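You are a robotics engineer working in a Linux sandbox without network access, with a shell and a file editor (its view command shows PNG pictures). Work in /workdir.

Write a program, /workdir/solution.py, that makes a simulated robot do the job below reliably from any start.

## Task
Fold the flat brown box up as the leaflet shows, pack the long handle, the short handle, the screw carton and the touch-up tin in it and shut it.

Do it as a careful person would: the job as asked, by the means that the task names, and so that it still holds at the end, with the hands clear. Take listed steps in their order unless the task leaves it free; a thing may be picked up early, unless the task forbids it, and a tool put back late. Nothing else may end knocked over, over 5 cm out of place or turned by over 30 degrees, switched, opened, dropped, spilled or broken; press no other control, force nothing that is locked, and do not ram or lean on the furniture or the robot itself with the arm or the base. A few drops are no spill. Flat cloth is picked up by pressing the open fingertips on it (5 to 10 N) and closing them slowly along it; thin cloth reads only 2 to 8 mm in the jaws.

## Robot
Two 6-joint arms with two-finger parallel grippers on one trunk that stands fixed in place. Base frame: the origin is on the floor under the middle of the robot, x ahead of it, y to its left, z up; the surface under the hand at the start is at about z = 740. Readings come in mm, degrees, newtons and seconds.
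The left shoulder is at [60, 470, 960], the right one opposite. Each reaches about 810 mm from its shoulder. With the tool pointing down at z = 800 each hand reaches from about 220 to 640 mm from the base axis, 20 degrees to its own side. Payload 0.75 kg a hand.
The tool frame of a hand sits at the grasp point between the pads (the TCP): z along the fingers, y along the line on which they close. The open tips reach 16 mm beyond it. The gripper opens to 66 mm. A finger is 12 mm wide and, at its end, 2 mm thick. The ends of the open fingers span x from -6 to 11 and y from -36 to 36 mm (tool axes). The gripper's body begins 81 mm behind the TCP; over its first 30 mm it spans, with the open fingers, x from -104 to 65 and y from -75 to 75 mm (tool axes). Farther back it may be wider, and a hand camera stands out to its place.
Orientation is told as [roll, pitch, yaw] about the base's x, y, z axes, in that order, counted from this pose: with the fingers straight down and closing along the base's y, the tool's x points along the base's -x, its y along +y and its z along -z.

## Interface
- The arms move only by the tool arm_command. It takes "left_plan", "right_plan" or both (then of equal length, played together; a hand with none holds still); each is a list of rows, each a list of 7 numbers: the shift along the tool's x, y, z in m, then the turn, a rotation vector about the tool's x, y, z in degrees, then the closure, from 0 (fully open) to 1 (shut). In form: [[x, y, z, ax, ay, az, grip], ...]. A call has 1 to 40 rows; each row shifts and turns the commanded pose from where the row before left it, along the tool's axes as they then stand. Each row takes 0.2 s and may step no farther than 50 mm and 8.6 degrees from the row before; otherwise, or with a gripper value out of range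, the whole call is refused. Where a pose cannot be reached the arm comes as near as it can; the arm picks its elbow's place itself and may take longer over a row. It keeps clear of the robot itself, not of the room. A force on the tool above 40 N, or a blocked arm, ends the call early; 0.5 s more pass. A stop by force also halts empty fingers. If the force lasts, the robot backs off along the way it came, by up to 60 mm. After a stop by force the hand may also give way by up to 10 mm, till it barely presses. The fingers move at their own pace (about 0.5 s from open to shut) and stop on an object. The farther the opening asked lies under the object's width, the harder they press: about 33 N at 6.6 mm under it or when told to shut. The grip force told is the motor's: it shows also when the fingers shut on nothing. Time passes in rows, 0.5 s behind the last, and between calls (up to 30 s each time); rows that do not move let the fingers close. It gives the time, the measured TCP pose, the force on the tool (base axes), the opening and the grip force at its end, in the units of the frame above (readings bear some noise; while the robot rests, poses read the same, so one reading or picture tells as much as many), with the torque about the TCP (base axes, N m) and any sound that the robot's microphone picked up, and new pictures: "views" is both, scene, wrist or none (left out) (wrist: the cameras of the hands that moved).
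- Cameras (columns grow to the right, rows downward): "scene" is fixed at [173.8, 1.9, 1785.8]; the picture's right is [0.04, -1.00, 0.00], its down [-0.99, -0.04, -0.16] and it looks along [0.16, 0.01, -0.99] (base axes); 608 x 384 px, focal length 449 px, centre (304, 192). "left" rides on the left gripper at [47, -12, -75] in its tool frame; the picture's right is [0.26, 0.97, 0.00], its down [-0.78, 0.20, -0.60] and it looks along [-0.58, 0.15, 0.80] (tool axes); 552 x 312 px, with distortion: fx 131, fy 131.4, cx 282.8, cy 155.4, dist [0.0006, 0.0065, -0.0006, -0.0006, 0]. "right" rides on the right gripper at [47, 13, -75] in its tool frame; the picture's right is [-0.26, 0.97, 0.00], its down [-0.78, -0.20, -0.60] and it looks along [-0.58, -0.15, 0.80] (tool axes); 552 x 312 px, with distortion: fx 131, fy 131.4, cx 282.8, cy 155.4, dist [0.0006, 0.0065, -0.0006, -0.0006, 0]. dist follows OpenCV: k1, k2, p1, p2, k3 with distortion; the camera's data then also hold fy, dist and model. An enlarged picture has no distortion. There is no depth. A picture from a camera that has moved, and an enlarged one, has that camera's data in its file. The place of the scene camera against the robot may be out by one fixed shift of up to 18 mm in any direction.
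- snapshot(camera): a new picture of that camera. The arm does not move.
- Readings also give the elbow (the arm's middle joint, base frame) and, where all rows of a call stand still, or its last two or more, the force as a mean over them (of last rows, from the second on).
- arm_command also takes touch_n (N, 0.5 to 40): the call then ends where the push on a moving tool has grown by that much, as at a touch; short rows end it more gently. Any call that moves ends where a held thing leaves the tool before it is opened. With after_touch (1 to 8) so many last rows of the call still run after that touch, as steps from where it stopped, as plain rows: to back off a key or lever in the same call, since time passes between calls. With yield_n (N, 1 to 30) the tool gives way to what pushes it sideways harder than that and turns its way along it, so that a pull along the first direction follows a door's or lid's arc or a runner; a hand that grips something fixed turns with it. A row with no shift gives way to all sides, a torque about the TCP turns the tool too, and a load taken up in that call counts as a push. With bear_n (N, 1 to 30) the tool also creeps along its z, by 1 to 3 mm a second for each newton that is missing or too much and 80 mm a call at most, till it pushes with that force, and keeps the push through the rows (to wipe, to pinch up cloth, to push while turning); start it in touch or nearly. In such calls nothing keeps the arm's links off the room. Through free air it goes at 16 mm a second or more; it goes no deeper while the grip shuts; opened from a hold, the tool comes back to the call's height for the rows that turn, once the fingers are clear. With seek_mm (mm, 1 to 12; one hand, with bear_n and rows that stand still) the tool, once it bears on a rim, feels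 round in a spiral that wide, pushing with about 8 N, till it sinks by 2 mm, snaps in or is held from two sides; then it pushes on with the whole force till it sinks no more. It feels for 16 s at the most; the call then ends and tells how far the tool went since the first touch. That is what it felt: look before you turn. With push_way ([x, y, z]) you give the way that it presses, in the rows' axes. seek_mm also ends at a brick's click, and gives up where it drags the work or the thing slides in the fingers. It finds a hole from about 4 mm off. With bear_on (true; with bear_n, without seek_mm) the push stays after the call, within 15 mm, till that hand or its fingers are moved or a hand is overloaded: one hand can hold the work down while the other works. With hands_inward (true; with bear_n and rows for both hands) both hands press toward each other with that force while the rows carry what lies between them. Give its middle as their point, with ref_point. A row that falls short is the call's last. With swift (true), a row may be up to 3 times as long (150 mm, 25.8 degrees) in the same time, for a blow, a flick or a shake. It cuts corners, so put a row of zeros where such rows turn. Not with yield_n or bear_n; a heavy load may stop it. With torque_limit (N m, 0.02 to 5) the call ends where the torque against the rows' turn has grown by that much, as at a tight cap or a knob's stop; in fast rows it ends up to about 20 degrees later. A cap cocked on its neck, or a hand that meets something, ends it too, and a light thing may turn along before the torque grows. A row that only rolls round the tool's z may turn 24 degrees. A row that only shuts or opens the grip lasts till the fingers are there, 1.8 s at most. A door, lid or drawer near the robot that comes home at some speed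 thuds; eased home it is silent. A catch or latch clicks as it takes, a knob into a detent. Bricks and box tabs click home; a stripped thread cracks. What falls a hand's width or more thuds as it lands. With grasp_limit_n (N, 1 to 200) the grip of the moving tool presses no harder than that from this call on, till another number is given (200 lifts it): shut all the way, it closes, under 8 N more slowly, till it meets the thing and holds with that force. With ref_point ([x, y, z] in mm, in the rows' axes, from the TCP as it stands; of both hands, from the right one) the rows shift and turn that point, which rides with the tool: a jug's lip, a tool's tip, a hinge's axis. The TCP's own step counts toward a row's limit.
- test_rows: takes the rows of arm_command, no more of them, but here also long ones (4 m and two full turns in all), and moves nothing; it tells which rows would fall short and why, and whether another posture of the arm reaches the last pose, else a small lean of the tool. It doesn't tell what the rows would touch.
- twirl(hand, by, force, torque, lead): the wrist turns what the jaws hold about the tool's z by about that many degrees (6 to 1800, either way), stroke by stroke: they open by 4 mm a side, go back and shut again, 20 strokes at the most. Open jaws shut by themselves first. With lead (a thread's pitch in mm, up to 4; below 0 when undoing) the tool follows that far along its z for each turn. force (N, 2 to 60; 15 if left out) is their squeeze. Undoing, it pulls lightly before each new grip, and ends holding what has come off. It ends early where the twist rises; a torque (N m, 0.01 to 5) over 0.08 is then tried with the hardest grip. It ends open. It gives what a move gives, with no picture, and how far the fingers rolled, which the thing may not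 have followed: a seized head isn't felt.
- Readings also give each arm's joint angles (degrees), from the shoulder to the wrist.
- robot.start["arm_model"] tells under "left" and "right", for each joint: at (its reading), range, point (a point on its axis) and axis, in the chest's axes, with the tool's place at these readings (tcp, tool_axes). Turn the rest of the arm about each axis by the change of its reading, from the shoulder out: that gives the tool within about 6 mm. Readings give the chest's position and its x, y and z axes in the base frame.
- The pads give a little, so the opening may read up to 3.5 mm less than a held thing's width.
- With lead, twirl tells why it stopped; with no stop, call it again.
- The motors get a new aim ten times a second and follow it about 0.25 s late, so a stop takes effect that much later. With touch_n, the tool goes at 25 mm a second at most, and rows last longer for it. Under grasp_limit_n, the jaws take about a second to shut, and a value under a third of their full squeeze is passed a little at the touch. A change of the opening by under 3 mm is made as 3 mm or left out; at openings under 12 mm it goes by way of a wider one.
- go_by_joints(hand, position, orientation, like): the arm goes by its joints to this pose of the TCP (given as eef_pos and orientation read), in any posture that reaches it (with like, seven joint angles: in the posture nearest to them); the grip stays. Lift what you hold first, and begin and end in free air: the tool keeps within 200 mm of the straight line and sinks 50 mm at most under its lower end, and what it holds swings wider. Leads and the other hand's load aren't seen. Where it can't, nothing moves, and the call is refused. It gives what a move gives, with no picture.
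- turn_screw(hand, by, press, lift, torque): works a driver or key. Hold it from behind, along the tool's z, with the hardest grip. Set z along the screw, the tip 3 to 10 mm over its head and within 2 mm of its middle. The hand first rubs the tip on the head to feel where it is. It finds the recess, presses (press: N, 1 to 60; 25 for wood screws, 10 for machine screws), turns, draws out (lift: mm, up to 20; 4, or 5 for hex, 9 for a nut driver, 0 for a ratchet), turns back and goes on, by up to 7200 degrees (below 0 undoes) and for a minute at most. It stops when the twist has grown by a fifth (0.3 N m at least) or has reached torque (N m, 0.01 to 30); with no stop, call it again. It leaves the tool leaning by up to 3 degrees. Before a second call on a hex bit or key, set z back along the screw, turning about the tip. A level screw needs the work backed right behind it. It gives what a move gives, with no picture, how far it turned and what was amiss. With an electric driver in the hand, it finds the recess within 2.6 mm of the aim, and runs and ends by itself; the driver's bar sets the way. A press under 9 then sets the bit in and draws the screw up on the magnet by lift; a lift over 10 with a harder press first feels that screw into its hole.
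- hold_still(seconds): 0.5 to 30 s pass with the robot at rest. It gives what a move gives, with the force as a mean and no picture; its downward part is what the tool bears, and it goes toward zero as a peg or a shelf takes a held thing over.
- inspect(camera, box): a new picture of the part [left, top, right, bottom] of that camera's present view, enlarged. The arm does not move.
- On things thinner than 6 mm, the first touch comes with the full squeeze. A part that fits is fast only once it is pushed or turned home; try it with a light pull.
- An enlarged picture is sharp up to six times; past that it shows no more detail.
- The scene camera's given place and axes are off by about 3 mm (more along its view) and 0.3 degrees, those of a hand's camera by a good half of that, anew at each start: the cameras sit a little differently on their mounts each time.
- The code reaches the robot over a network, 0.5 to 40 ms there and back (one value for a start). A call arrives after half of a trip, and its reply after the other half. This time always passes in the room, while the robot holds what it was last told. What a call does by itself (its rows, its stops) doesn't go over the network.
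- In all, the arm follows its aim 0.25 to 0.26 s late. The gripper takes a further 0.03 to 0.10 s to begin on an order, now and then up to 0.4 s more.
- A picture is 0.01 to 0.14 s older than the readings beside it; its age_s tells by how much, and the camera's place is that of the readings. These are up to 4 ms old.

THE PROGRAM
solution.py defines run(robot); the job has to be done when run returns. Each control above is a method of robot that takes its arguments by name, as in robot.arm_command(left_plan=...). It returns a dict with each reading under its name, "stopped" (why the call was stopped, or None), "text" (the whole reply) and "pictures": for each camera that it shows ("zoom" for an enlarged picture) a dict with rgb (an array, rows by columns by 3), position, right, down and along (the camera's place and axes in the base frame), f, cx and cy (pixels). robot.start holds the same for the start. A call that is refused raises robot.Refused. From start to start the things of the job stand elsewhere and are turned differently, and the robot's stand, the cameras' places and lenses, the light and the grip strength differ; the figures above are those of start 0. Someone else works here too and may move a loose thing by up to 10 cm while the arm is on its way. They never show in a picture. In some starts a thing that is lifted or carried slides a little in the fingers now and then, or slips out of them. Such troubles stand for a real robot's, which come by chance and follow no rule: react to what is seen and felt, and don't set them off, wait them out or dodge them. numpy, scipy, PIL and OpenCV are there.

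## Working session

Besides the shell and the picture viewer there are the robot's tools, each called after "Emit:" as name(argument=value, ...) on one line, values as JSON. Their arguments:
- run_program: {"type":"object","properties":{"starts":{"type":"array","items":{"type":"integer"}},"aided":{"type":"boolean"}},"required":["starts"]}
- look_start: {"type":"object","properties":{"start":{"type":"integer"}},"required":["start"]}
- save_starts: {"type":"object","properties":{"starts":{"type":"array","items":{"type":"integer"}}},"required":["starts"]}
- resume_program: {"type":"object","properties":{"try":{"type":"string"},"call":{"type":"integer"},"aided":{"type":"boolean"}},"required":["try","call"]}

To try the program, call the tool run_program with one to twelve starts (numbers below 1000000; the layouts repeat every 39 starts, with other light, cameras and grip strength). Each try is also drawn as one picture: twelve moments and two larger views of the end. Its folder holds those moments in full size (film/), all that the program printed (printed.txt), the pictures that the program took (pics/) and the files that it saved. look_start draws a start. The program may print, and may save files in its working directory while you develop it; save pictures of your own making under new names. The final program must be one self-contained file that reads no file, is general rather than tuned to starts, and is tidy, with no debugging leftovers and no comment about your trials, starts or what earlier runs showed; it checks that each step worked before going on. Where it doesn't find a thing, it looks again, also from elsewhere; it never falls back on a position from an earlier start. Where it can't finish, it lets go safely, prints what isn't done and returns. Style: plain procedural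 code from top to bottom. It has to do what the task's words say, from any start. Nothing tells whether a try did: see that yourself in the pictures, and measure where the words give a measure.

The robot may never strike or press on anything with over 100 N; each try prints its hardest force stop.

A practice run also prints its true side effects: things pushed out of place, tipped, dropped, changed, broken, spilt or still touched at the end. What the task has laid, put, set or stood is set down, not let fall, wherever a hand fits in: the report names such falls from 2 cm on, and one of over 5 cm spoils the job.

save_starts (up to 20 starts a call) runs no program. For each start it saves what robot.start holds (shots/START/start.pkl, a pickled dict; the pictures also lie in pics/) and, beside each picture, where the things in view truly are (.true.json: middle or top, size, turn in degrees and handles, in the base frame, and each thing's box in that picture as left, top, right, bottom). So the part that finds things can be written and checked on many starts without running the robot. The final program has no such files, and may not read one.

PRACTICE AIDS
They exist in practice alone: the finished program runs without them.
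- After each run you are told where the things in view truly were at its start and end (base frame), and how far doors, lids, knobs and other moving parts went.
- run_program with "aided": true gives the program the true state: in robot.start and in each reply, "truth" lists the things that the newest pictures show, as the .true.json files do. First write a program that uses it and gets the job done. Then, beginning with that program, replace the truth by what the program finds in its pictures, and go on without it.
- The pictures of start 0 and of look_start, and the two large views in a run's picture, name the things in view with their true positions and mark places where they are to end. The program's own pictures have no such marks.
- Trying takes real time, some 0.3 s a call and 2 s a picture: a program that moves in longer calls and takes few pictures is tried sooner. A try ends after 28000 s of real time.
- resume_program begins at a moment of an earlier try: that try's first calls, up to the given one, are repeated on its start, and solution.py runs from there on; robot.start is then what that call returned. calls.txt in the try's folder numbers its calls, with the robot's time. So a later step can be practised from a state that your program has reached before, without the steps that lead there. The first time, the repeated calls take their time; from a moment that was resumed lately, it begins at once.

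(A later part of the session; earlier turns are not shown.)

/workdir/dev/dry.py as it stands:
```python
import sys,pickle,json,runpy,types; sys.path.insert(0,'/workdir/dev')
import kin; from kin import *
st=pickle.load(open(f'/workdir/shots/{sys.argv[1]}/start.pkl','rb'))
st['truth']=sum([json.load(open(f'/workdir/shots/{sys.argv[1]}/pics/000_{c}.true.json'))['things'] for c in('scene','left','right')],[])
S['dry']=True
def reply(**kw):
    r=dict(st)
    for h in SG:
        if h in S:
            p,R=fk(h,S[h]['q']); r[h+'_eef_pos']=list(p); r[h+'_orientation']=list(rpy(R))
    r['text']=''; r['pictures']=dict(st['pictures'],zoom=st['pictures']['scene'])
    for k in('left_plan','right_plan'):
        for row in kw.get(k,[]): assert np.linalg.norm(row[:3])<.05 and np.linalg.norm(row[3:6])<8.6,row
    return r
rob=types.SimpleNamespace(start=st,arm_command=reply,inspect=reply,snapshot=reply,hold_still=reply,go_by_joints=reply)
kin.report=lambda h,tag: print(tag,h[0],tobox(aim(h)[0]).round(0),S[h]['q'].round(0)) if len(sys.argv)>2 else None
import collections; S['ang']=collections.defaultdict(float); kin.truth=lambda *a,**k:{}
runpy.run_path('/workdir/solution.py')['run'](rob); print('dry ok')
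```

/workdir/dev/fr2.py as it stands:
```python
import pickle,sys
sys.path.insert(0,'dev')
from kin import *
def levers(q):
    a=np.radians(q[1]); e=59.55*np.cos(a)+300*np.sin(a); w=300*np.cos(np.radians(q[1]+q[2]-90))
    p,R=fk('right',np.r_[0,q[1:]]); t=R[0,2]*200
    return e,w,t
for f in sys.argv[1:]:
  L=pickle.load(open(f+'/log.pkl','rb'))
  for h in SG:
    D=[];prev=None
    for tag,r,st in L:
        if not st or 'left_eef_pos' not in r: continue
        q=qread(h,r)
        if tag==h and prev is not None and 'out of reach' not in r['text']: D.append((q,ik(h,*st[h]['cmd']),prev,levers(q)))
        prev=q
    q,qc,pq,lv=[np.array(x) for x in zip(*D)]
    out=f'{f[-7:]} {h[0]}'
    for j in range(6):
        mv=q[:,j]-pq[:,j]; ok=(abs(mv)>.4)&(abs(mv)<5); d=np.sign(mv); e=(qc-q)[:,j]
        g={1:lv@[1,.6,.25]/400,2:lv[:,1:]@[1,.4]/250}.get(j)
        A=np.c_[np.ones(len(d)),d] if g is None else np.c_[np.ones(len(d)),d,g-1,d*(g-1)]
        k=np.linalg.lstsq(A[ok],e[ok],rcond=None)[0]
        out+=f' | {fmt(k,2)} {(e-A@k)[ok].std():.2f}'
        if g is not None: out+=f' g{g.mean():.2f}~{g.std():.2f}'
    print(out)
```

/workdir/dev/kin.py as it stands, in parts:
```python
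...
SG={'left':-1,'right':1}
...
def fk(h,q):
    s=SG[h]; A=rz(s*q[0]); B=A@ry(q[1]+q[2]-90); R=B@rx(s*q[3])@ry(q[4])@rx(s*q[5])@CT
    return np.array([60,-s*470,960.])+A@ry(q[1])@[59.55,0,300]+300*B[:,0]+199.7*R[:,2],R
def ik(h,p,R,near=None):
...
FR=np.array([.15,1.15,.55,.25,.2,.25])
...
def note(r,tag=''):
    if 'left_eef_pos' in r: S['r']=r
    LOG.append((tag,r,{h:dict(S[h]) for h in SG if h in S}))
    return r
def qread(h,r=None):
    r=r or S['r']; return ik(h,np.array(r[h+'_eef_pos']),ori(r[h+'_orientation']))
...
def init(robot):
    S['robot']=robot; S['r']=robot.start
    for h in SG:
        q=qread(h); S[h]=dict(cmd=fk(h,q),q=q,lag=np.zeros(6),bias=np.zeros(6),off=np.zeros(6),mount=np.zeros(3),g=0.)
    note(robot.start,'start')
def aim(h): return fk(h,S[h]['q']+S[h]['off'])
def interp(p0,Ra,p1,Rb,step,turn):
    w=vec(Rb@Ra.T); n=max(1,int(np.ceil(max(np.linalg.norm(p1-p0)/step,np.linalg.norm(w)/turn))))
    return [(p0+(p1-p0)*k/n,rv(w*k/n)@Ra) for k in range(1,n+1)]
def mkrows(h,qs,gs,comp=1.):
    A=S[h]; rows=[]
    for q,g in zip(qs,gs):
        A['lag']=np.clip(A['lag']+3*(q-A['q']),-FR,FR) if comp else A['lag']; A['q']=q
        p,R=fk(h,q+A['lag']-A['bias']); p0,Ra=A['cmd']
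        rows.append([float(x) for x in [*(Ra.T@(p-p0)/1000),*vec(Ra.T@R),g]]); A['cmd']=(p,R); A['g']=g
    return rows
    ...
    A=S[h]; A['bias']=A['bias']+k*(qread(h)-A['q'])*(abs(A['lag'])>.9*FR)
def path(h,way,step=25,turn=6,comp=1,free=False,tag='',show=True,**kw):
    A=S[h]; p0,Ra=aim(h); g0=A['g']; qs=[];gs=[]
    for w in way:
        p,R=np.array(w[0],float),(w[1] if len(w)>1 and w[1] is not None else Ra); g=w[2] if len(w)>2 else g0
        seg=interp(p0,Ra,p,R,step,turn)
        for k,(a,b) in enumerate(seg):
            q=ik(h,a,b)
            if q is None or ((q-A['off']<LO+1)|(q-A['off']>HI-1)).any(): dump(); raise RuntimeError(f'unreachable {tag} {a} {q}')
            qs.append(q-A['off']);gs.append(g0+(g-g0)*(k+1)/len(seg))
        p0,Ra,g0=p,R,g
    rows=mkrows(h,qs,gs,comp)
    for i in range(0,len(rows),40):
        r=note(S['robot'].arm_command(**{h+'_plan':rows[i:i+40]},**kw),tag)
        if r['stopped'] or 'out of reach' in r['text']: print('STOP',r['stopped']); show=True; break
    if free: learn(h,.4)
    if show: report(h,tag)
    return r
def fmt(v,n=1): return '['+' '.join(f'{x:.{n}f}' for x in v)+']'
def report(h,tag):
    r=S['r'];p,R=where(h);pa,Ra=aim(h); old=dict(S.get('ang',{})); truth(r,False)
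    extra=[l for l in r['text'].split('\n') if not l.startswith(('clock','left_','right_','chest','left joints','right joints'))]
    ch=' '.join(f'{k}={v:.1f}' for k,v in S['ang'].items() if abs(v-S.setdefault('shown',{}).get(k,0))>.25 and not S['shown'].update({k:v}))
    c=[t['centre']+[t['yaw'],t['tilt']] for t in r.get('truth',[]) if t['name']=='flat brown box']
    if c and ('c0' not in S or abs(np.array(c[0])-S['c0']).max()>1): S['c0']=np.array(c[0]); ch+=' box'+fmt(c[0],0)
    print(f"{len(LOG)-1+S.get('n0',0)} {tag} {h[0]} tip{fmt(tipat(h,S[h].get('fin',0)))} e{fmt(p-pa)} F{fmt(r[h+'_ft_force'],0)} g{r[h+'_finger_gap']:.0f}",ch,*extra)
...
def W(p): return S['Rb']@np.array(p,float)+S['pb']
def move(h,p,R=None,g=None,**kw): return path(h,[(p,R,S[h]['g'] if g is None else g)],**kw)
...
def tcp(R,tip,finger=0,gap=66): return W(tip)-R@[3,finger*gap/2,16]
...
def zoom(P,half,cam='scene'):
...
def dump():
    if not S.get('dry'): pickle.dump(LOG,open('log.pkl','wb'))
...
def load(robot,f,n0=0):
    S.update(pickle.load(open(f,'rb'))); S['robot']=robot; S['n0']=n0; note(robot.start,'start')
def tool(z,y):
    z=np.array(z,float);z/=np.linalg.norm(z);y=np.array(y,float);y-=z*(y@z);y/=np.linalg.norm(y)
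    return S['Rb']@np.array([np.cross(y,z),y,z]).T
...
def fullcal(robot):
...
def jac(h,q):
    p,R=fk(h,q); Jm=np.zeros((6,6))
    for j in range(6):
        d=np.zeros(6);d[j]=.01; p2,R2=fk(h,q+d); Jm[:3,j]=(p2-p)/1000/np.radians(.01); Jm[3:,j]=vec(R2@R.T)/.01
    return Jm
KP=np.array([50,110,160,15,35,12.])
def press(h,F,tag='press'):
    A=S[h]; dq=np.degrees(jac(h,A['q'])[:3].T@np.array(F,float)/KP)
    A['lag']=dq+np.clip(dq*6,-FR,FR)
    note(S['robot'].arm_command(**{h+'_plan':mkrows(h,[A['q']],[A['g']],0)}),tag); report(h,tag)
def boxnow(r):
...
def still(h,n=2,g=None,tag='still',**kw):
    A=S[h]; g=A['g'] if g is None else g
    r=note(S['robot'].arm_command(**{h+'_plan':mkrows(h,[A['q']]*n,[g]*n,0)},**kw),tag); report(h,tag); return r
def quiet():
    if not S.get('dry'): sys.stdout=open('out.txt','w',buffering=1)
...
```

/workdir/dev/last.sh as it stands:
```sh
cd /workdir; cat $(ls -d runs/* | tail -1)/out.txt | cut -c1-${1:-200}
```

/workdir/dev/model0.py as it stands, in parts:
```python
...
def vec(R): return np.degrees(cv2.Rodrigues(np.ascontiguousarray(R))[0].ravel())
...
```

```bash
cd /workdir; cat > dev/fr3.py <<'E'
import pickle,sys
sys.path.insert(0,'dev')
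from kin import *
from fr2 import levers
E
sed -i 's/^for f in sys.argv\[1:\]:/for f in sys.argv[1:]*(__name__=="__main__"):/' dev/fr2.py
cat >> dev/fr3.py <<'E'
for f in sys.argv[1:]:
  L=pickle.load(open(f+'/log.pkl','rb'))
  for h in SG:
    E=[];lag=np.zeros(6);prev=None;C=[]
    for tag,r,st in L[3:]:
        if tag!=h: continue
        q=qread(h,r); qc=ik(h,*st[h]['cmd']); lv=np.array(levers(q)); g=lv@[1,.6,.25]/400
        fr=np.array([.19,.48+.7*g,.45,.2,.22,.2]); sag=np.array([-.09,-1.5*g,-.2,.28,-.23,-.08])
        if prev is not None: lag=np.clip(lag+qc-prev,-fr,fr)
        prev=qc
        qm=qc-sag-lag; p,R=fk(h,q); pm,Rm=fk(h,qm)
        E.append([*(p-pm),*vec(R@Rm.T)]); C.append(r['clock'])
    E=np.array(E)[1:]; Z=E-E.mean(0)
    print(f[-7:],h[0],'mean',fmt(E.mean(0),2),'sd',fmt(E.std(0),2),'ac1',fmt((Z[1:]*Z[:-1]).mean(0)/Z.var(0),2),'ac3',fmt((Z[3:]*Z[:-3]).mean(0)/Z.var(0),2))
print(E[:21].round(1))
E
python3 dev/fr3.py runs/016*
```

```text
_start3 l mean [-0.05 -0.04 -0.02 -0.04 0.03 0.12] sd [0.87 0.71 1.00 0.20 0.26 0.18] ac1 [0.22 0.10 0.45 0.54 0.46 0.21] ac3 [-0.06 -0.23 -0.00 0.19 0.13 -0.16]
_start3 r mean [-0.31 -0.03 -0.10 0.13 0.09 -0.08] sd [1.15 1.00 1.03 0.25 0.21 0.19] ac1 [0.46 0.39 0.31 0.43 0.31 0.49] ac3 [-0.06 -0.06 -0.08 0.35 0.06 0.16]
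start42 l mean [-0.01 -0.07 0.02 -0.03 0.05 0.12] sd [1.31 1.00 1.42 0.24 0.27 0.19] ac1 [0.41 0.31 0.48 0.61 0.44 0.25] ac3 [-0.11 -0.04 -0.04 0.26 0.04 0.10]
start42 r mean [-0.53 -0.15 -0.01 0.14 0.08 -0.12] sd [1.24 1.15 1.31 0.24 0.23 0.19] ac1 [0.48 0.43 0.47 0.42 0.23 0.37] ac3 [-0.11 -0.14 -0.13 0.16 -0.04 -0.02]
start81 l mean [0.11 0.05 -0.17 -0.02 0.08 0.12] sd [1.15 0.93 1.23 0.20 0.25 0.17] ac1 [0.42 0.36 0.47 0.43 0.39 0.23] ac3 [-0.06 0.04 0.01 -0.01 0.10 -0.20]
start81 r mean [-0.53 -0.16 0.44 0.15 0.10 -0.10] sd [1.22 1.24 1.43 0.23 0.23 0.18] ac1 [0.49 0.39 0.36 0.42 0.21 0.49] ac3 [0.15 -0.03 -0.00 0.16 -0.03 0.04]
[[ 0.8  0.1  2.1  0.3 -0.1 -0.2]
 [ 0.1 -0.6 -1.5  0.   0.3 -0.4]
 [ 0.3  0.4 -2.8  0.3 -0.1 -0.2]
 [ 1.5  1.4 -0.5  0.4 -0.1 -0.1]
 [ 0.3  1.5 -1.1  0.4  0.1 -0.1]
 [-0.7 -0.4 -0.6  0.3  0.3 -0. ]
 [ 0.2  0.5 -0.5  0.4  0.2 -0.2]
 [-0.1  0.5 -0.3  0.4  0.2 -0.2]
 [-1.5  0.8 -2.1  0.3  0.5 -0.1]
 [-1.2  0.2 -2.1  0.1  0.5 -0.1]
 [-0.8  0.2 -1.1  0.1  0.5 -0.2]
 [-0.3  2.7 -0.5  0.8  0.2 -0.3]
 [-1.1  0.9 -1.4  0.6  0.4 -0.2]
 [-1.2  1.5 -0.9  0.6  0.2 -0.2]
 [ 1.  -0.3 -0.3  0.1 -0.5 -0.4]
 [ 0.1 -0.5 -0.1  0.1  0.  -0.1]
 [-0.1 -0.8 -0.6 -0.   0.1 -0.1]
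 [ 0.4 -0.2  1.7  0.3  0.1 -0.3]
 [-1.  -1.1  0.4 -0.   0.  -0.2]
 [-0.3 -0.9  0.5 -0.1  0.  -0.1]
 [-2.9  0.3  0.2  0.7  0.5 -0.4]]
```

```bash
cd /workdir
python3 - <<'E'
s=open('/workdir/dev/kin.py').read()
a=s.index("def mkrows"); b=s.index("def path(")
s=s[:a]+'''def slack(q):
    a=np.radians(q[1]); g=(59.55*np.cos(a)+300*np.sin(a)+180*np.sin(np.radians(q[1]+q[2]))+50*fk('right',np.r_[0,q[1:]])[1][0,2])/400
    return np.array([.19,.48+.7*g,.45,.2,.22,.2]),np.array([-.09,-1.5*g,-.2,.28,-.23,-.08])
def mkrows(h,qs,gs,comp=1.):
    A=S[h]; rows=[]
    for q,g in zip(qs,gs):
        fr,sag=slack(q)
        A['lag']=np.clip(A['lag']+3*(q-A['q']),-fr,fr) if comp else A['lag']; A['q']=q
        p,R=fk(h,q+A['lag']+sag-A['bias']); p0,Ra=A['cmd']
        rows.append([float(x) for x in [*(Ra.T@(p-p0)/1000),*vec(Ra.T@R),g]]); A['cmd']=(p,R); A['g']=g
    return rows
def learn(h,k=.5):
    A=S[h]; A['bias']=A['bias']+.25*k*(qread(h)-A['q'])*(abs(A['lag'])>.9*slack(A['q'])[0])
'''+s[b:]
s=s.replace("S['n0']=n0; note(robot.start,'start')","S['n0']=n0; note(robot.start,'start')\n    if not S.get('v2'): S['left']['bias']*=0; S['right']['bias']*=0; S['v2']=1")
s=s.replace("    S['robot']=robot; S['r']=robot.start\n","    S['robot']=robot; S['r']=robot.start; S['v2']=1\n")
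s=s.replace("KP=np.array([50,110,160,15,35,12.])","KP=np.array([60,160,230,20,45,12.])")
s=s.replace("A['lag']=dq+np.clip(dq*6,-FR,FR)","fr=slack(A['q'])[0]; A['lag']=dq+np.clip(dq*6,-fr,fr)")
open('/workdir/dev/kin.py','w').write(s)
E
cat > solution.py <<'E'
import sys; sys.path.insert(0,'/workdir/dev')
from kin import *
def run(robot):
    quiet()
    if S.get('dry'): fullcal(robot)
    else: load(robot,'/workdir/runs/012_start3/held.pkl',34)
    L,Rr='left','right'
    R=tool([0,np.tan(np.radians(20)),-1],[0,1,0]); S[Rr]['fin']=-1
    def T(s,z): return tcp(R,[-120,-88.5-s,z],-1)
    def A(r,a): return T(r*np.cos(np.radians(a)),1.5+r*np.sin(np.radians(a)))
    move(Rr,T(66,80),R)
    move(Rr,T(66,10),step=10)
    for s,z in [(65,-3),(59,-3),(51,-3)]: move(Rr,T(s,z),step=3,tag='in')
    for a in (0,10,20,30,40,50): move(Rr,A(50,a),step=3,tag='arc')
    move(Rr,A(70,40),step=3,tag='rel'); still(Rr,10,views='wrist')
    move(Rr,T(68,6),step=4,tag='under')
    for s,z in [(40,10),(20,25),(3,35)]: move(Rr,T(s,z),step=4,tag='push')
    move(Rr,T(50,35),step=4,tag='back')
    for s in (-8,-16,-24):
        move(Rr,T(s,35),step=4,tag='over',views='wrist'); move(Rr,T(25,35),step=4,tag='back')
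    move(Rr,T(40,90))
    def T(s,z): return tcp(R,[-75,-91.5-s,z],-1)
    move(Rr,T(108,80),R)
    move(Rr,T(108,10),step=10)
    for s,z in [(106,-3),(101,-3),(92,-3)]: move(Rr,T(s,z),step=3,tag='in')
    for a in (0,5,10,15,20,30,40): move(Rr,A(92,a),step=3,tag='arc')
    move(Rr,A(110,35),step=3,tag='rel'); still(Rr,10,views='wrist')
    move(Rr,T(110,10),step=4,tag='under')
    for s,z in [(60,20),(30,40),(3,45)]: move(Rr,T(s,z),step=4,tag='push')
    move(Rr,T(70,45),step=4,tag='back')
    still(Rr,40,views='wrist'); zoom(W([-60,-60,20]),130)
    dump()
E
python3 dev/dry.py 3 | tail -1
```

```text
dry ok
```

Emit:
resume_program(try="012_start3", call=34, aided=true)

```text
start 3: the program ran to its end; ended at 166 s after 46 calls; force stops 1, the hardest at 45 N; side effects: order box is still touched; picture: runs/017_start3/film.png
truly, at the start (base frame, mm): flat brown box middle [390.0, 8.0, 741.0], turned -2.0 degrees; long handle middle [390.0, -291.0, 748.0], turned 86.0 degrees; flat brown box inside top [390.0, 10.0, 743.0], turned -2.0 degrees; short handle middle [464.0, -269.0, 748.0], turned -97.0 degrees; screw carton middle [571.0, -197.0, 750.0], turned -23.0 degrees; touch-up tin middle [543.0, -325.0, 751.0], turned 74.0 degrees; flat brown box left side middle [264.0, 12.0, 741.0], turned to 0.0 degrees (shut 90.0, open 0.0); flat brown box left front ear middle [260.0, -105.0, 741.0], turned to -0.0 degrees (shut 90.0, open 0.0); flat brown box left back ear middle [268.0, 127.0, 741.0], turned to 0.0 degrees (shut 90.0, open 0.0); flat brown box front wall middle [386.0, -108.0, 741.0], turned to -0.0 degrees (shut 90.0, open 0.0); flat brown box wall top middle [385.0, -135.0, 741.0], turned to -0.0 degrees (shut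 90.0, open 0.0); flat brown box back wall middle [393.0, 124.0, 741.0], turned to -0.0 degrees (shut 90.0, open 0.0); flat brown box inner wall middle [384.0, -162.0, 741.0], turned to 0.0 degrees (shut 90.0, open 0.0); flat brown box right side middle [515.0, 4.0, 741.0], turned to 0.0 degrees (shut 90.0, open 0.0); flat brown box left lid wing middle [281.0, 241.0, 741.0], turned to 0.0 degrees (shut 90.0, open 0.0); flat brown box right front ear middle [511.0, -113.0, 741.0], turned to -0.0 degrees (shut 90.0, open 0.0)
truly, at the end (base frame, mm): flat brown box middle [419.0, 2.0, 742.0], turned -5.0 degrees; long handle middle [390.0, -291.0, 748.0], turned 86.0 degrees; flat brown box inside top [419.0, 4.0, 743.0], turned -5.0 degrees; short handle middle [464.0, -269.0, 748.0], turned -97.0 degrees; screw carton middle [571.0, -197.0, 750.0], turned -23.0 degrees; touch-up tin middle [543.0, -325.0, 751.0], turned 74.0 degrees; flat brown box back wall middle [428.0, 118.0, 741.0], turned to -0.0 degrees (shut 90.0, open 0.0); flat brown box inner wall middle [406.0, -167.0, 742.0], turned to -0.0 degrees (shut 90.0, open 0.0); flat brown box wall top middle [408.0, -140.0, 742.0], turned to 0.0 degrees (shut 90.0, open 0.0); flat brown box left front ear middle [285.0, -101.0, 757.0], turned to 30.9 degrees (shut 90.0, open 0.0); flat brown box front wall middle [410.0, -113.0, 742.0], turned to 0.1 degrees (shut 90.0, open 0.0); flat brown box left side middle [294.0, 12.0, 742.0], turned to 0.2 degrees (shut 90.0, open 0.0); flat brown box left back ear middle [303.0, 127.0, 742.0], turned to 0.1 degrees (shut 90.0, open 0.0); flat brown box right side middle [544.0, -7.0, 742.0], turned to 0.0 degrees (shut 90.0, open 0.0); flat brown box right back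 ear middle [553.0, 107.0, 742.0], turned to 0.1 degrees (shut 90.0, open 0.0); flat brown box lid middle [437.0, 228.0, 741.0], turned to 0.0 degrees (shut 90.0, open 0.0)
truly, parts that move: flat brown box left side turns from 90 (shut) to 0 (open) degrees: 0 at the start, 0 to 0.3 on the way, 0.2 at the end; flat brown box left front ear turns from 90 (shut) to 0 (open) degrees: -0 at the start, -0 to 81.1 on the way, 30.9 at the end; flat brown box left back ear turns from 90 (shut) to 0 (open) degrees: 0 at the start, 0 to 0.1 on the way, 0.1 at the end; flat brown box front wall turns from 90 (shut) to 0 (open) degrees: -0 at the start, -0 to 0.1 on the way, 0.1 at the end; flat brown box wall top turns from 90 (shut) to 0 (open) degrees: -0 at the start, -0 to -0 on the way, 0 at the end; flat brown box back wall turns from 90 (shut) to 0 (open) degrees: -0 at the start, -0 to -0 on the way, -0 at the end; flat brown box inner wall turns from 90 (shut) to 0 (open) degrees: 0 at the start, 0 to 0 on the way, -0 at the end; flat brown box right side turns from 90 (shut) to 0 (open) degrees: 0 at the start, 0 to 0 on the way, 0 at the end
```

```bash
sh /workdir/dev/last.sh
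```

```text
35  r tip[-121.4 -155.3 80.4] e[-1.3 -0.8 0.4] F[-5 -6 2] g66  box[416 -4 741 -2 0]
36  r tip[-121.4 -153.9 11.0] e[-1.3 0.6 1.0] F[2 2 4] g66 
37 in r tip[-122.5 -154.5 -0.5] e[-2.2 -0.9 2.4] F[-8 -11 12] g66 
38 in r tip[-120.5 -150.3 -0.6] e[-0.1 -2.7 2.3] F[-7 -14 12] g66 
39 in r tip[-120.0 -148.4 -0.7] e[0.4 -8.7 2.0] F[-13 -28 23] g66 
40 arc r tip[-120.1 -148.3 -0.7] e[0.2 -9.5 -2.7] F[-6 -19 1] g66 
41 arc r tip[-121.1 -147.6 3.5] e[-0.8 -9.3 -7.4] F[-2 -11 -5] g66 sideL=0.3 fearL=4.2
42 arc r tip[-120.8 -146.4 11.7] e[-0.7 -10.3 -7.5] F[-4 -14 -5] g66 fearL=12.3
43 arc r tip[-121.0 -143.3 20.3] e[-0.8 -10.9 -6.9] F[-5 -16 -2] g66 fearL=20.7
44 arc r tip[-121.2 -137.3 31.6] e[-0.9 -9.9 -2.7] F[-6 -18 2] g66 sideL=0.0 fearL=33.1
45 arc r tip[-120.9 -123.7 46.4] e[-0.5 -3.2 6.7] F[-8 -15 9] g66 fearL=52.3
46 rel r tip[-119.4 -141.4 46.8] e[0.9 0.7 0.3] F[6 8 -4] g66 fearL=22.9
47 still r tip[-119.7 -141.9 46.8] e[0.6 0.2 0.3] F[6 7 -4] g66 
48 under r tip[-120.0 -156.4 6.1] e[0.2 0.0 0.1] F[2 3 3] g66 
49 push r tip[-120.2 -129.7 8.7] e[-0.1 -1.2 -1.2] F[-5 -8 3] g66 fearL=30.5
50 push r tip[-120.8 -109.4 22.9] e[-0.5 -0.7 -2.2] F[-4 -7 1] g66 fearL=56.3
51 push r tip[-120.6 -93.5 32.2] e[-0.4 -2.0 -2.8] F[-6 -10 2] g66 fearL=81.1
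52 back r tip[-120.5 -137.7 34.3] e[-0.2 0.7 -0.6] F[6 7 -4] g66 fearL=38.6
STOP stopped in row 7 (left hand): the force on the tool passed its limit at 45 N (the readings are from after the stop); the commanded pose is now the measured one
53 over r tip[-120.8 -128.9 31.7] e[-1.8 -47.7 -4.1] F[3 5 -1] g66 fearL=30.9 box[419 2 741 -5 0] stops so far: 1, the hardest at 45 N stopped in row 7 (left hand): the force on the tool passed its li
54 back r tip[-118.9 -163.9 38.4] e[0.0 -50.1 2.9] F[5 7 -4] g66  stops so far: 1, the hardest at 45 N
55 over r tip[-120.0 -125.1 34.8] e[-1.3 -52.1 -0.8] F[-4 -7 2] g66  stops so far: 1, the hardest at 45 N
56 back r tip[-119.4 -163.5 37.8] e[-0.4 -49.5 2.2] F[7 8 -3] g66  stops so far: 1, the hardest at 45 N
57 over r tip[-119.8 -117.1 33.8] e[-1.0 -52.1 -1.8] F[-5 -8 1] g66  stops so far: 1, the hardest at 45 N
58 back r tip[-119.6 -163.9 38.2] e[-0.8 -50.0 2.7] F[5 7 -4] g66  stops so far: 1, the hardest at 45 N
59  r tip[-119.3 -179.0 90.9] e[-0.3 -50.1 0.3] F[3 4 -4] g66  stops so far: 1, the hardest at 45 N
60  r tip[-75.0 -249.9 82.2] e[-1.2 -50.1 1.8] F[7 6 -4] g66  stops so far: 1, the hardest at 45 N
61  r tip[-75.1 -253.4 11.7] e[-1.3 -53.3 1.0] F[3 1 3] g66  stops so far: 1, the hardest at 45 N
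62 in r tip[-77.6 -250.5 -0.4] e[-3.8 -52.4 2.0] F[-7 -7 9] g66  stops so far: 1, the hardest at 45 N
63 in r tip[-76.8 -248.2 -0.5] e[-2.9 -55.0 1.8] F[-8 -10 9] g66  stops so far: 1, the hardest at 45 N
64 in r tip[-75.8 -241.2 -0.4] e[-2.0 -57.1 1.9] F[-6 -12 11] g66  stops so far: 1, the hardest at 45 N
65 arc r tip[-77.9 -236.0 4.0] e[-4.0 -51.9 1.8] F[-2 -1 -5] g66  stops so far: 1, the hardest at 45 N
66 arc r tip[-77.0 -234.9 12.1] e[-3.1 -51.2 1.9] F[-1 -1 -5] g66  stops so far: 1, the hardest at 45 N
67 arc r tip[-77.4 -234.6 20.0] e[-3.6 -51.9 2.0] F[-1 -2 -5] g66  stops so far: 1, the hardest at 45 N
68 arc r tip[-77.2 -232.7 27.5] e[-3.3 -51.8 1.6] F[-0 -1 -6] g66  stops so far: 1, the hardest at 45 N
69 arc r tip[-76.7 -228.7 35.2] e[-2.7 -50.3 1.7] F[-2 -2 -6] g66  stops so far: 1, the hardest at 45 N
70 arc r tip[-76.3 -223.0 49.8] e[-2.4 -51.4 1.8] F[-1 -2 -7] g66  stops so far: 1, the hardest at 45 N
71 arc r tip[-76.5 -214.0 62.2] e[-2.8 -51.5 1.0] F[-2 -1 -6] g66  stops so far: 1, the hardest at 45 N
72 rel r tip[-74.4 -232.9 67.2] e[-0.8 -50.9 2.1] F[6 6 -5] g66  stops so far: 1, the hardest at 45 N
73 still r tip[-74.9 -233.8 67.5] e[-1.3 -51.9 2.5] F[4 5 -4] g66  stops so far: 1, the hardest at 45 N
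74 under r tip[-75.5 -255.7 11.7] e[-2.0 -53.8 1.2] F[3 2 4] g66  stops so far: 1, the hardest at 45 N
75 push r tip[-76.0 -205.9 20.2] e[-2.3 -54.0 -0.4] F[-6 -5 3] g66  stops so far: 1, the hardest at 45 N
76 push r tip[-76.7 -176.5 37.0] e[-3.0 -54.4 -3.7] F[-5 -5 1] g66  stops so far: 1, the hardest at 45 N
77 push r tip[-75.4 -148.2 44.2] e[-1.7 -53.3 -1.3] F[-6 -6 1] g66  stops so far: 1, the hardest at 45 N
78 back r tip[-75.6 -213.5 47.7] e[-1.8 -51.6 2.3] F[7 6 -4] g66  stops so far: 1, the hardest at 45 N
79 still r tip[-76.0 -214.8 48.0] e[-2.2 -52.9 2.5] F[5 2 -3] g66  stops so far: 1, the hardest at 45 N
```

```bash
cd /workdir
python3 - <<'E'
s=open('/workdir/dev/kin.py').read()
s=s.replace("'left joints','right joints'))]\n    ch=","'left joints','right joints','stops so'))]\n    ch=")
open('/workdir/dev/kin.py','w').write(s)
E
cat > solution.py <<'E'
import sys; sys.path.insert(0,'/workdir/dev')
from kin import *
def run(robot):
    quiet()
    if S.get('dry'): fullcal(robot)
    else: load(robot,'/workdir/runs/012_start3/held.pkl',34)
    L,Rr='left','right'
    move(L,tcp(aim(L)[1],[0,50,30]));move(L,tcp(aim(L)[1],[30,80,30]));move(L,tcp(aim(L)[1],[30,80,6]),step=10);press(L,[0,0,-8])
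    R=tool([0,np.tan(np.radians(20)),-1],[0,1,0]); S[Rr]['fin']=-1
    def T(s,z): return tcp(R,[-120,-88.5-s,z],-1)
    def A(r,a): return T(r*np.cos(np.radians(a)),1.5+r*np.sin(np.radians(a)))
    boxnow(zoom(W([0,0,0]),200))
    move(Rr,T(66,80),R)
    move(Rr,T(66,10),step=10)
    path(Rr,[(T(s,z),) for s,z in [(63,-2),(59,-2),(54,-1)]],step=3,tag='in')
    path(Rr,[(A(52,a),) for a in (0,10,20,30,40)],step=3,tag='arc')
    move(Rr,A(70,30),step=3,tag='rel')
    move(Rr,T(68,4),step=4,tag='under')
    for a,hold in((60,0),(60,15),(90,0),(90,0),(90,15),(110,0),(130,0),(150,0),(170,0)):
        path(Rr,[(T(45,4),)]+[(A(25,b),) for b in range(20,a+1,10)],step=8,tag='push')
        if hold: note(robot.hold_still(seconds=hold)); report(Rr,'hold')
        path(Rr,[(A(25,b),) for b in range(a,19,-10)]+[(T(45,4),)],step=8,tag='back')
    note(robot.hold_still(seconds=30)); report(Rr,'hold')
    move(Rr,T(70,4));move(Rr,T(70,90))
    def T(s,z): return tcp(R,[-75,-91.5-s,z],-1)
    boxnow(zoom(W([0,0,0]),200))
    move(Rr,T(108,80),R)
    move(Rr,T(108,10),step=10)
    path(Rr,[(T(s,z),) for s,z in [(104,-2),(100,-2),(94,-1)]],step=3,tag='in')
    for a in (0,5,10,15,20,30,40): move(Rr,A(94,a),step=3,tag='arc')
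    move(Rr,A(110,35),step=3,tag='rel')
    move(Rr,T(110,5),step=4,tag='under')
    for a in(60,90):
        path(Rr,[(T(70,5),)]+[(A(35,b),) for b in range(20,a+1,10)],step=8,tag='push')
        path(Rr,[(A(35,b),) for b in range(a,19,-10)]+[(T(70,5),)],step=8,tag='back')
    dump()
E
python3 dev/dry.py 3 | tail -1
```

```text
dry ok
```

Emit:
resume_program(try="012_start3", call=34, aided=true)

```text
start 3: the program crashed; ended at 75 s after 1 calls; force stops 0; side effects: order box is still touched; picture: runs/018_start3/film.png
truly, at the start (base frame, mm): flat brown box middle [390.0, 8.0, 741.0], turned -2.0 degrees; long handle middle [390.0, -291.0, 748.0], turned 86.0 degrees; flat brown box inside top [390.0, 10.0, 743.0], turned -2.0 degrees; short handle middle [464.0, -269.0, 748.0], turned -97.0 degrees; screw carton middle [571.0, -197.0, 750.0], turned -23.0 degrees; touch-up tin middle [543.0, -325.0, 751.0], turned 74.0 degrees; flat brown box left side middle [264.0, 12.0, 741.0], turned to 0.0 degrees (shut 90.0, open 0.0); flat brown box left front ear middle [260.0, -105.0, 741.0], turned to -0.0 degrees (shut 90.0, open 0.0); flat brown box left back ear middle [268.0, 127.0, 741.0], turned to 0.0 degrees (shut 90.0, open 0.0); flat brown box front wall middle [386.0, -108.0, 741.0], turned to -0.0 degrees (shut 90.0, open 0.0); flat brown box wall top middle [385.0, -135.0, 741.0], turned to -0.0 degrees (shut 90.0, open 0.0); flat brown box back wall middle [393.0, 124.0, 741.0], turned to -0.0 degrees (shut 90.0, open 0.0); flat brown box inner wall middle [384.0, -162.0, 741.0], turned to 0.0 degrees (shut 90.0, open 0.0); flat brown box right side middle [515.0, 4.0, 741.0], turned to 0.0 degrees (shut 90.0, open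 0.0); flat brown box left lid wing middle [281.0, 241.0, 741.0], turned to 0.0 degrees (shut 90.0, open 0.0); flat brown box right front ear middle [511.0, -113.0, 741.0], turned to -0.0 degrees (shut 90.0, open 0.0)
truly, at the end (base frame, mm): flat brown box middle [416.0, -4.0, 741.0], turned -2.0 degrees; long handle middle [390.0, -291.0, 748.0], turned 86.0 degrees; flat brown box inside top [416.0, -2.0, 743.0], turned -2.0 degrees; short handle middle [464.0, -269.0, 748.0], turned -97.0 degrees; screw carton middle [571.0, -197.0, 750.0], turned -23.0 degrees; touch-up tin middle [543.0, -325.0, 751.0], turned 74.0 degrees; flat brown box back wall middle [420.0, 111.0, 741.0], turned to 0.0 degrees (shut 90.0, open 0.0); flat brown box left side middle [290.0, 1.0, 742.0], turned to 0.0 degrees (shut 90.0, open 0.0); flat brown box left back ear middle [295.0, 116.0, 742.0], turned to 0.0 degrees (shut 90.0, open 0.0); flat brown box right side middle [541.0, -9.0, 742.0], turned to 0.0 degrees (shut 90.0, open 0.0); flat brown box right back ear middle [546.0, 106.0, 742.0], turned to 0.0 degrees (shut 90.0, open 0.0); flat brown box lid middle [425.0, 222.0, 741.0], turned to -0.0 degrees (shut 90.0, open 0.0); flat brown box front wall middle [411.0, -120.0, 742.0], turned to 0.0 degrees (shut 90.0, open 0.0); flat brown box wall top middle [410.0, -147.0, 742.0], turned to 0.0 degrees (shut 90.0, open 0.0); flat brown box left lid wing middle [309.0, 230.0, 742.0], turned to 0.0 degrees (shut 90.0, open 0.0); flat brown box left front ear middle [285.0, -116.0, 742.0], turned to 0.0 degrees (shut 90.0, open 0.0)
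truly, parts that move: flat brown box left side turns from 90 (shut) to 0 (open) degrees: 0 at the start, 0 to 0 on the way, 0 at the end; flat brown box left front ear turns from 90 (shut) to 0 (open) degrees: -0 at the start, -0 to -0 on the way, 0 at the end; flat brown box left back ear turns from 90 (shut) to 0 (open) degrees: 0 at the start, 0 to 0 on the way, 0 at the end; flat brown box front wall turns from 90 (shut) to 0 (open) degrees: -0 at the start, -0 to -0 on the way, 0 at the end; flat brown box wall top turns from 90 (shut) to 0 (open) degrees: -0 at the start, -0 to -0 on the way, 0 at the end; flat brown box back wall turns from 90 (shut) to 0 (open) degrees: -0 at the start, -0 to -0 on the way, 0 at the end; flat brown box inner wall turns from 90 (shut) to 0 (open) degrees: 0 at the start, 0 to 0 on the way, 0 at the end; flat brown box right side turns from 90 (shut) to 0 (open) degrees: 0 at the start, 0 to 0 on the way, 0 at the end
Traceback (most recent call last):
  File "solution.py", line 8, in run
    move(L,tcp(aim(L)[1],[0,50,30]));move(L,tcp(aim(L)[1],[30,80,30]));move(L,tcp(aim(L)[1],[30,80,6]),step=10);press(L,[0,0,-8])
    ~~~~^^^^^^^^^^^^^^^^^^^^^^^^^^^^
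  File "/workdir/dev/kin.py", line 86, in move
    def move(h,p,R=None,g=None,**kw): return path(h,[(p,R,S[h]['g'] if g is None else g)],**kw)
                                             ~~~~^^^^^^^^^^^^^^^^^^^^^^^^^^^^^^^^^^^^^^^^^^^^^^
  File "/workdir/dev/kin.py", line 71, in path
    r=note(S['robot'].arm_command(**{h+'_plan':rows[i:i+40]},**kw),tag)
           ~~~~~~~~~~~~~~~~~~~~~~^^^^^^^^^^^^^^^^^^^^^^^^^^^^^^^^^
Refused: row 1 steps farther than a row can; nothing moved
```

```bash
sh /workdir/dev/last.sh
```

```text
(no output)
```

```bash
cd /workdir; python3 - <<'E'
s=open('/workdir/dev/kin.py').read()
s=s.replace("""p0,Ra=A['cmd']
        rows.append([float(x) for x in [*(Ra.T@(p-p0)/1000),*vec(Ra.T@R),g]]); A['cmd']=(p,R); A['g']=g
""","""A['g']=g
        for p1,R1 in interp(*A['cmd'],p,R,49,8.4):
            p0,Ra=A['cmd']; rows.append([float(x) for x in [*(Ra.T@(p1-p0)/1000),*vec(Ra.T@R1),g]]); A['cmd']=(p1,R1)
""")
s=s.replace("print('STOP',r['stopped']); show=True; break","rebase(h,r); show=True; break")
s+='''def rebase(h,r):
    print('STOP')
    for k in SG:
        A=S[k]; q=qread(k)
        if 'now the measured' in r['text'] and (k==h or k+' hand' in r['stopped']): A.update(q=q,cmd=fk(k,q),lag=np.zeros(6))
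        elif k==h: A.update(q=q,cmd=fk(k,q+A['lag']+slack(q)[1]-A['bias']))
'''
open('/workdir/dev/kin.py','w').write(s)
E
python3 dev/dry.py 3 | tail -1
```

```text
dry ok
```

Emit:
resume_program(try="012_start3", call=34, aided=true)

```text
start 3: the program ran to its end; ended at 245 s after 51 calls; force stops 0; side effects: order box is still touched; picture: runs/019_start3/film.png
truly, at the start (base frame, mm): flat brown box middle [390.0, 8.0, 741.0], turned -2.0 degrees; long handle middle [390.0, -291.0, 748.0], turned 86.0 degrees; flat brown box inside top [390.0, 10.0, 743.0], turned -2.0 degrees; short handle middle [464.0, -269.0, 748.0], turned -97.0 degrees; screw carton middle [571.0, -197.0, 750.0], turned -23.0 degrees; touch-up tin middle [543.0, -325.0, 751.0], turned 74.0 degrees; flat brown box left side middle [264.0, 12.0, 741.0], turned to 0.0 degrees (shut 90.0, open 0.0); flat brown box left front ear middle [260.0, -105.0, 741.0], turned to -0.0 degrees (shut 90.0, open 0.0); flat brown box left back ear middle [268.0, 127.0, 741.0], turned to 0.0 degrees (shut 90.0, open 0.0); flat brown box front wall middle [386.0, -108.0, 741.0], turned to -0.0 degrees (shut 90.0, open 0.0); flat brown box wall top middle [385.0, -135.0, 741.0], turned to -0.0 degrees (shut 90.0, open 0.0); flat brown box back wall middle [393.0, 124.0, 741.0], turned to -0.0 degrees (shut 90.0, open 0.0); flat brown box inner wall middle [384.0, -162.0, 741.0], turned to 0.0 degrees (shut 90.0, open 0.0); flat brown box right side middle [515.0, 4.0, 741.0], turned to 0.0 degrees (shut 90.0, open 0.0); flat brown box left lid wing middle [281.0, 241.0, 741.0], turned to 0.0 degrees (shut 90.0, open 0.0); flat brown box right front ear middle [511.0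, -113.0, 741.0], turned to -0.0 degrees (shut 90.0, open 0.0)
truly, at the end (base frame, mm): flat brown box middle [412.0, 1.0, 741.0], turned -4.0 degrees; long handle middle [390.0, -291.0, 748.0], turned 86.0 degrees; flat brown box inside top [412.0, 3.0, 743.0], turned -4.0 degrees; short handle middle [464.0, -269.0, 748.0], turned -97.0 degrees; screw carton middle [571.0, -197.0, 750.0], turned -23.0 degrees; touch-up tin middle [543.0, -325.0, 751.0], turned 74.0 degrees; flat brown box back wall middle [420.0, 117.0, 741.0], turned to 0.0 degrees (shut 90.0, open 0.0); flat brown box left front ear middle [280.0, -91.0, 768.0], turned to 64.1 degrees (shut 90.0, open 0.0); flat brown box wall top middle [402.0, -142.0, 742.0], turned to 0.1 degrees (shut 90.0, open 0.0); flat brown box front wall middle [404.0, -114.0, 742.0], turned to 0.0 degrees (shut 90.0, open 0.0); flat brown box inner wall middle [400.0, -169.0, 742.0], turned to 0.2 degrees (shut 90.0, open 0.0); flat brown box right back ear middle [545.0, 107.0, 742.0], turned to 0.1 degrees (shut 90.0, open 0.0); flat brown box right side middle [537.0, -8.0, 742.0], turned to 0.0 degrees (shut 90.0, open 0.0); flat brown box left side middle [287.0, 10.0, 742.0], turned to 0.0 degrees (shut 90.0, open 0.0); flat brown box lid middle [428.0, 227.0, 742.0], turned to -0.0 degrees (shut 90.0, open 0.0); flat brown box left back ear middle [295.0, 125.0, 742.0], turned to 0.0 degrees (shut 90.0, open 0.0)
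truly, parts that move: flat brown box left side turns from 90 (shut) to 0 (open) degrees: 0 at the start, 0 to 0.6 on the way, 0 at the end; flat brown box left front ear turns from 90 (shut) to 0 (open) degrees: -0 at the start, -0 to 161.8 on the way, 64.1 at the end; flat brown box left back ear turns from 90 (shut) to 0 (open) degrees: 0 at the start, 0 to 0 on the way, 0 at the end; flat brown box front wall turns from 90 (shut) to 0 (open) degrees: -0 at the start, -0 to 8.6 on the way, 0 at the end; flat brown box wall top turns from 90 (shut) to 0 (open) degrees: -0 at the start, -0 to 5.8 on the way, 0.1 at the end; flat brown box back wall turns from 90 (shut) to 0 (open) degrees: -0 at the start, -0 to -0 on the way, 0 at the end; flat brown box inner wall turns from 90 (shut) to 0 (open) degrees: 0 at the start, 0 to 5 on the way, 0.2 at the end; flat brown box right side turns from 90 (shut) to 0 (open) degrees: 0 at the start, 0 to 0 on the way, 0 at the end
```

```bash
sh /workdir/dev/last.sh
```

```text
35  l tip[-1.2 49.2 29.6] e[-1.2 -0.7 -0.4] F[0 -0 -4] g0  box[414 -3 742 -2 0]
36  l tip[30.4 79.0 31.0] e[0.3 -0.9 1.0] F[6 -6 -4] g0 
37  l tip[30.0 80.1 6.5] e[-0.0 0.2 0.5] F[2 -3 2] g0 
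38 press l tip[29.5 80.8 5.6] e[-0.4 0.9 -0.4] F[5 -3 16] g0 
   box [414.2  -2.6 740. ] -2.26 res 1.4
40  r tip[-121.0 -155.8 79.7] e[-0.9 -1.2 -0.4] F[-5 -6 2] g66 
41  r tip[-120.5 -154.1 9.8] e[-0.4 0.4 -0.3] F[1 1 3] g66 
42 in r tip[-120.6 -148.2 -0.7] e[-0.3 -5.6 0.1] F[-8 -18 14] g66 
43 arc r tip[-122.9 -133.6 33.8] e[-2.4 -4.9 -1.4] F[-6 -11 -0] g66 fearL=35.5 box[413 0 741 -3 0]
44 rel r tip[-120.2 -147.8 37.4] e[0.1 1.3 0.9] F[6 8 -4] g66 sideL=0.6 fearL=12.8
45 under r tip[-120.2 -156.1 4.4] e[0.0 0.4 0.3] F[2 3 3] g66 
46 push r tip[-121.4 -101.7 21.5] e[-1.2 -0.7 -1.6] F[-2 -3 -6] g66 fearL=58.9
47 back r tip[-120.9 -133.1 4.2] e[-0.6 0.4 0.2] F[6 7 -5] g66 fearL=27.2
48 push r tip[-121.4 -101.7 21.9] e[-1.2 -0.5 -1.3] F[-1 -2 -6] g66 fearL=59.1
49 hold r tip[-120.4 -98.0 26.7] e[-0.3 2.9 3.7] F[2 2 -4] g66 fearL=65.2
50 back r tip[-121.1 -133.2 5.3] e[-0.9 0.3 1.3] F[6 8 -5] g66 fearL=36.3
51 push r tip[-121.2 -90.3 25.8] e[-1.2 -1.7 -0.8] F[-6 -9 2] g66 fearL=77.3
52 back r tip[-120.8 -133.2 4.7] e[-0.7 0.2 0.7] F[7 8 -5] g66 fearL=39.1
53 push r tip[-121.2 -89.8 25.8] e[-1.0 -1.3 -0.6] F[-5 -10 2] g66 fearL=78.5
54 back r tip[-121.2 -132.7 4.6] e[-1.0 0.8 0.6] F[5 8 -6] g66 fearL=40.8
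55 push r tip[-121.9 -90.2 26.6] e[-1.8 -1.6 0.0] F[-5 -9 2] g66 fearL=78.3
56 hold r tip[-121.8 -87.7 26.1] e[-1.7 0.8 -0.4] F[-2 -4 1] g66 fearL=82.7
57 back r tip[-121.1 -133.2 4.6] e[-0.8 0.2 0.6] F[6 8 -5] g66 fearL=47.3
58 push r tip[-122.3 -81.9 25.6] e[-2.1 -1.9 0.6] F[-6 -9 3] g66 sideL=0.3 fearL=95.3
59 back r tip[-122.5 -132.4 4.7] e[-2.3 1.2 0.7] F[4 7 -4] g66 fearL=50.2
60 push r tip[-121.9 -73.9 21.4] e[-1.8 -1.5 0.8] F[-4 -9 4] g66 fearL=116.8
61 back r tip[-122.0 -133.4 4.3] e[-1.8 0.1 0.4] F[5 7 -5] g66 fearL=58.3
62 push r tip[-122.2 -67.1 15.9] e[-2.0 -0.2 1.9] F[-5 -8 3] g66 fearL=137.9
63 back r tip[-122.5 -133.9 5.2] e[-2.4 -0.4 1.3] F[6 7 -4] g66 sideL=0.0 fearL=69.7
64 push r tip[-122.8 -64.1 7.7] e[-2.7 -0.2 1.8] F[-4 -7 4] g66 fearL=161.8
65 back r tip[-122.0 -133.3 5.0] e[-1.7 0.1 1.0] F[5 8 -4] g66 fearL=83.0
66 hold r tip[-120.9 -133.7 8.9] e[-0.8 -0.4 5.1] F[1 2 -2] g66 
67  r tip[-122.2 -157.6 5.1] e[-2.0 1.0 1.1] F[6 7 -4] g66 fearL=63.4
68  r tip[-123.1 -159.7 89.4] e[-2.9 -1.1 -0.6] F[-1 -1 -6] g66 fearL=64.0
   box [412.    0.4 740. ] -3.79 res 1.1
70  r tip[-79.2 -199.9 81.2] e[-4.0 -0.2 1.2] F[1 1 2] g66 
71  r tip[-78.2 -200.6 10.0] e[-3.0 -0.8 -0.1] F[2 3 4] g66 
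72 in r tip[-77.7 -193.0 -0.4] e[-2.7 -7.1 0.4] F[-10 -18 12] g66 
73 arc r tip[-78.3 -192.3 -0.2] e[-3.2 -6.3 -2.1] F[-5 -12 -1] g66 front=0.3
74 arc r tip[-78.6 -191.8 5.5] e[-3.4 -6.1 -4.6] F[-3 -8 -6] g66 front=2.7 top=0.9 inner=0.6
75 arc r tip[-78.8 -190.7 14.4] e[-3.7 -6.1 -3.7] F[-4 -7 -5] g66 front=5.7 top=3.4 inner=2.8
76 arc r tip[-78.9 -188.5 23.1] e[-3.8 -5.7 -3.0] F[-3 -7 -6] g66 front=8.6 top=5.8 inner=5.0
77 arc r tip[-79.2 -182.3 33.2] e[-4.1 -2.1 -0.6] F[-1 -2 -5] g66 front=0.0 top=0.1 inner=0.3
78 arc r tip[-78.4 -173.9 49.5] e[-3.3 -0.7 0.9] F[-2 -2 -6] g66 
79 arc r tip[-78.5 -164.8 61.6] e[-3.4 -1.0 -0.4] F[-1 -1 -5] g66 
80 rel r tip[-77.9 -181.4 66.1] e[-2.7 0.4 1.4] F[7 6 -3] g66 
81 under r tip[-76.5 -201.0 7.3] e[-1.4 0.6 2.3] F[2 2 3] g66 
82 push r tip[-78.2 -109.8 32.0] e[-3.1 -0.6 0.2] F[-2 -3 -5] g66 
83 back r tip[-76.7 -160.7 6.9] e[-1.7 0.9 1.9] F[6 7 -5] g66 
84 push r tip[-78.4 -92.9 36.9] e[-3.5 -1.1 0.3] F[-6 -9 2] g66 
85 back r tip[-76.7 -160.8 7.0] e[-1.4 0.9 2.0] F[6 7 -4] g66 
```

```bash
cd /workdir
cat > dev/kp.py <<'E'
import pickle,sys,glob
sys.path.insert(0,'dev')
from kin import *
D=[];Tq=[];M=[]
for f in sys.argv[1:]:
    for h in SG:
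        last=None
        for tag,r,st in pickle.load(open(f+'/log.pkl','rb')):
            if not st or h not in st or 'left_eef_pos' not in r or tag=='start': continue
            if r['stopped'] or 'out of reach' in r['text']: break
            q=qread(h,r); qc=ik(h,*st[h]['cmd'])
            if qc is None or np.linalg.norm(r[h+'_ft_force'])<14 or (last is not None and abs(qc-last).max()<.01): continue
            last=qc
            tau=jac(h,q).T@np.r_[r[h+'_ft_force'],r[h+'_torque']]
            D.append(np.radians(qc-q-slack(q)[1]));Tq.append(-tau)
D=np.array(D);Tq=np.array(Tq)
for j in range(6):
    k=D[:,j]@Tq[:,j]/(D[:,j]@D[:,j]); k2=Tq[:,j]@Tq[:,j]/(D[:,j]@Tq[:,j])
    print(j,len(D),round(k,1),round(k2,1),'res',(Tq[:,j]-k*D[:,j]).std().round(2),'tau',Tq[:,j].min().round(2),Tq[:,j].max().round(2))
E
python3 dev/kp.py runs/01[0-579]_start3
```

```text
0 33 128.8 137.1 res 0.42 tau -4.11 2.38
1 33 167.2 189.9 res 2.53 tau -4.38 18.51
2 33 344.6 364.8 res 1.18 tau -8.25 10.12
3 33 55.0 143.9 res 0.5 tau -1.51 1.25
4 33 129.2 369.2 res 0.94 tau -4.19 1.97
5 33 5.3 41.1 res 0.11 tau -0.24 0.18
```

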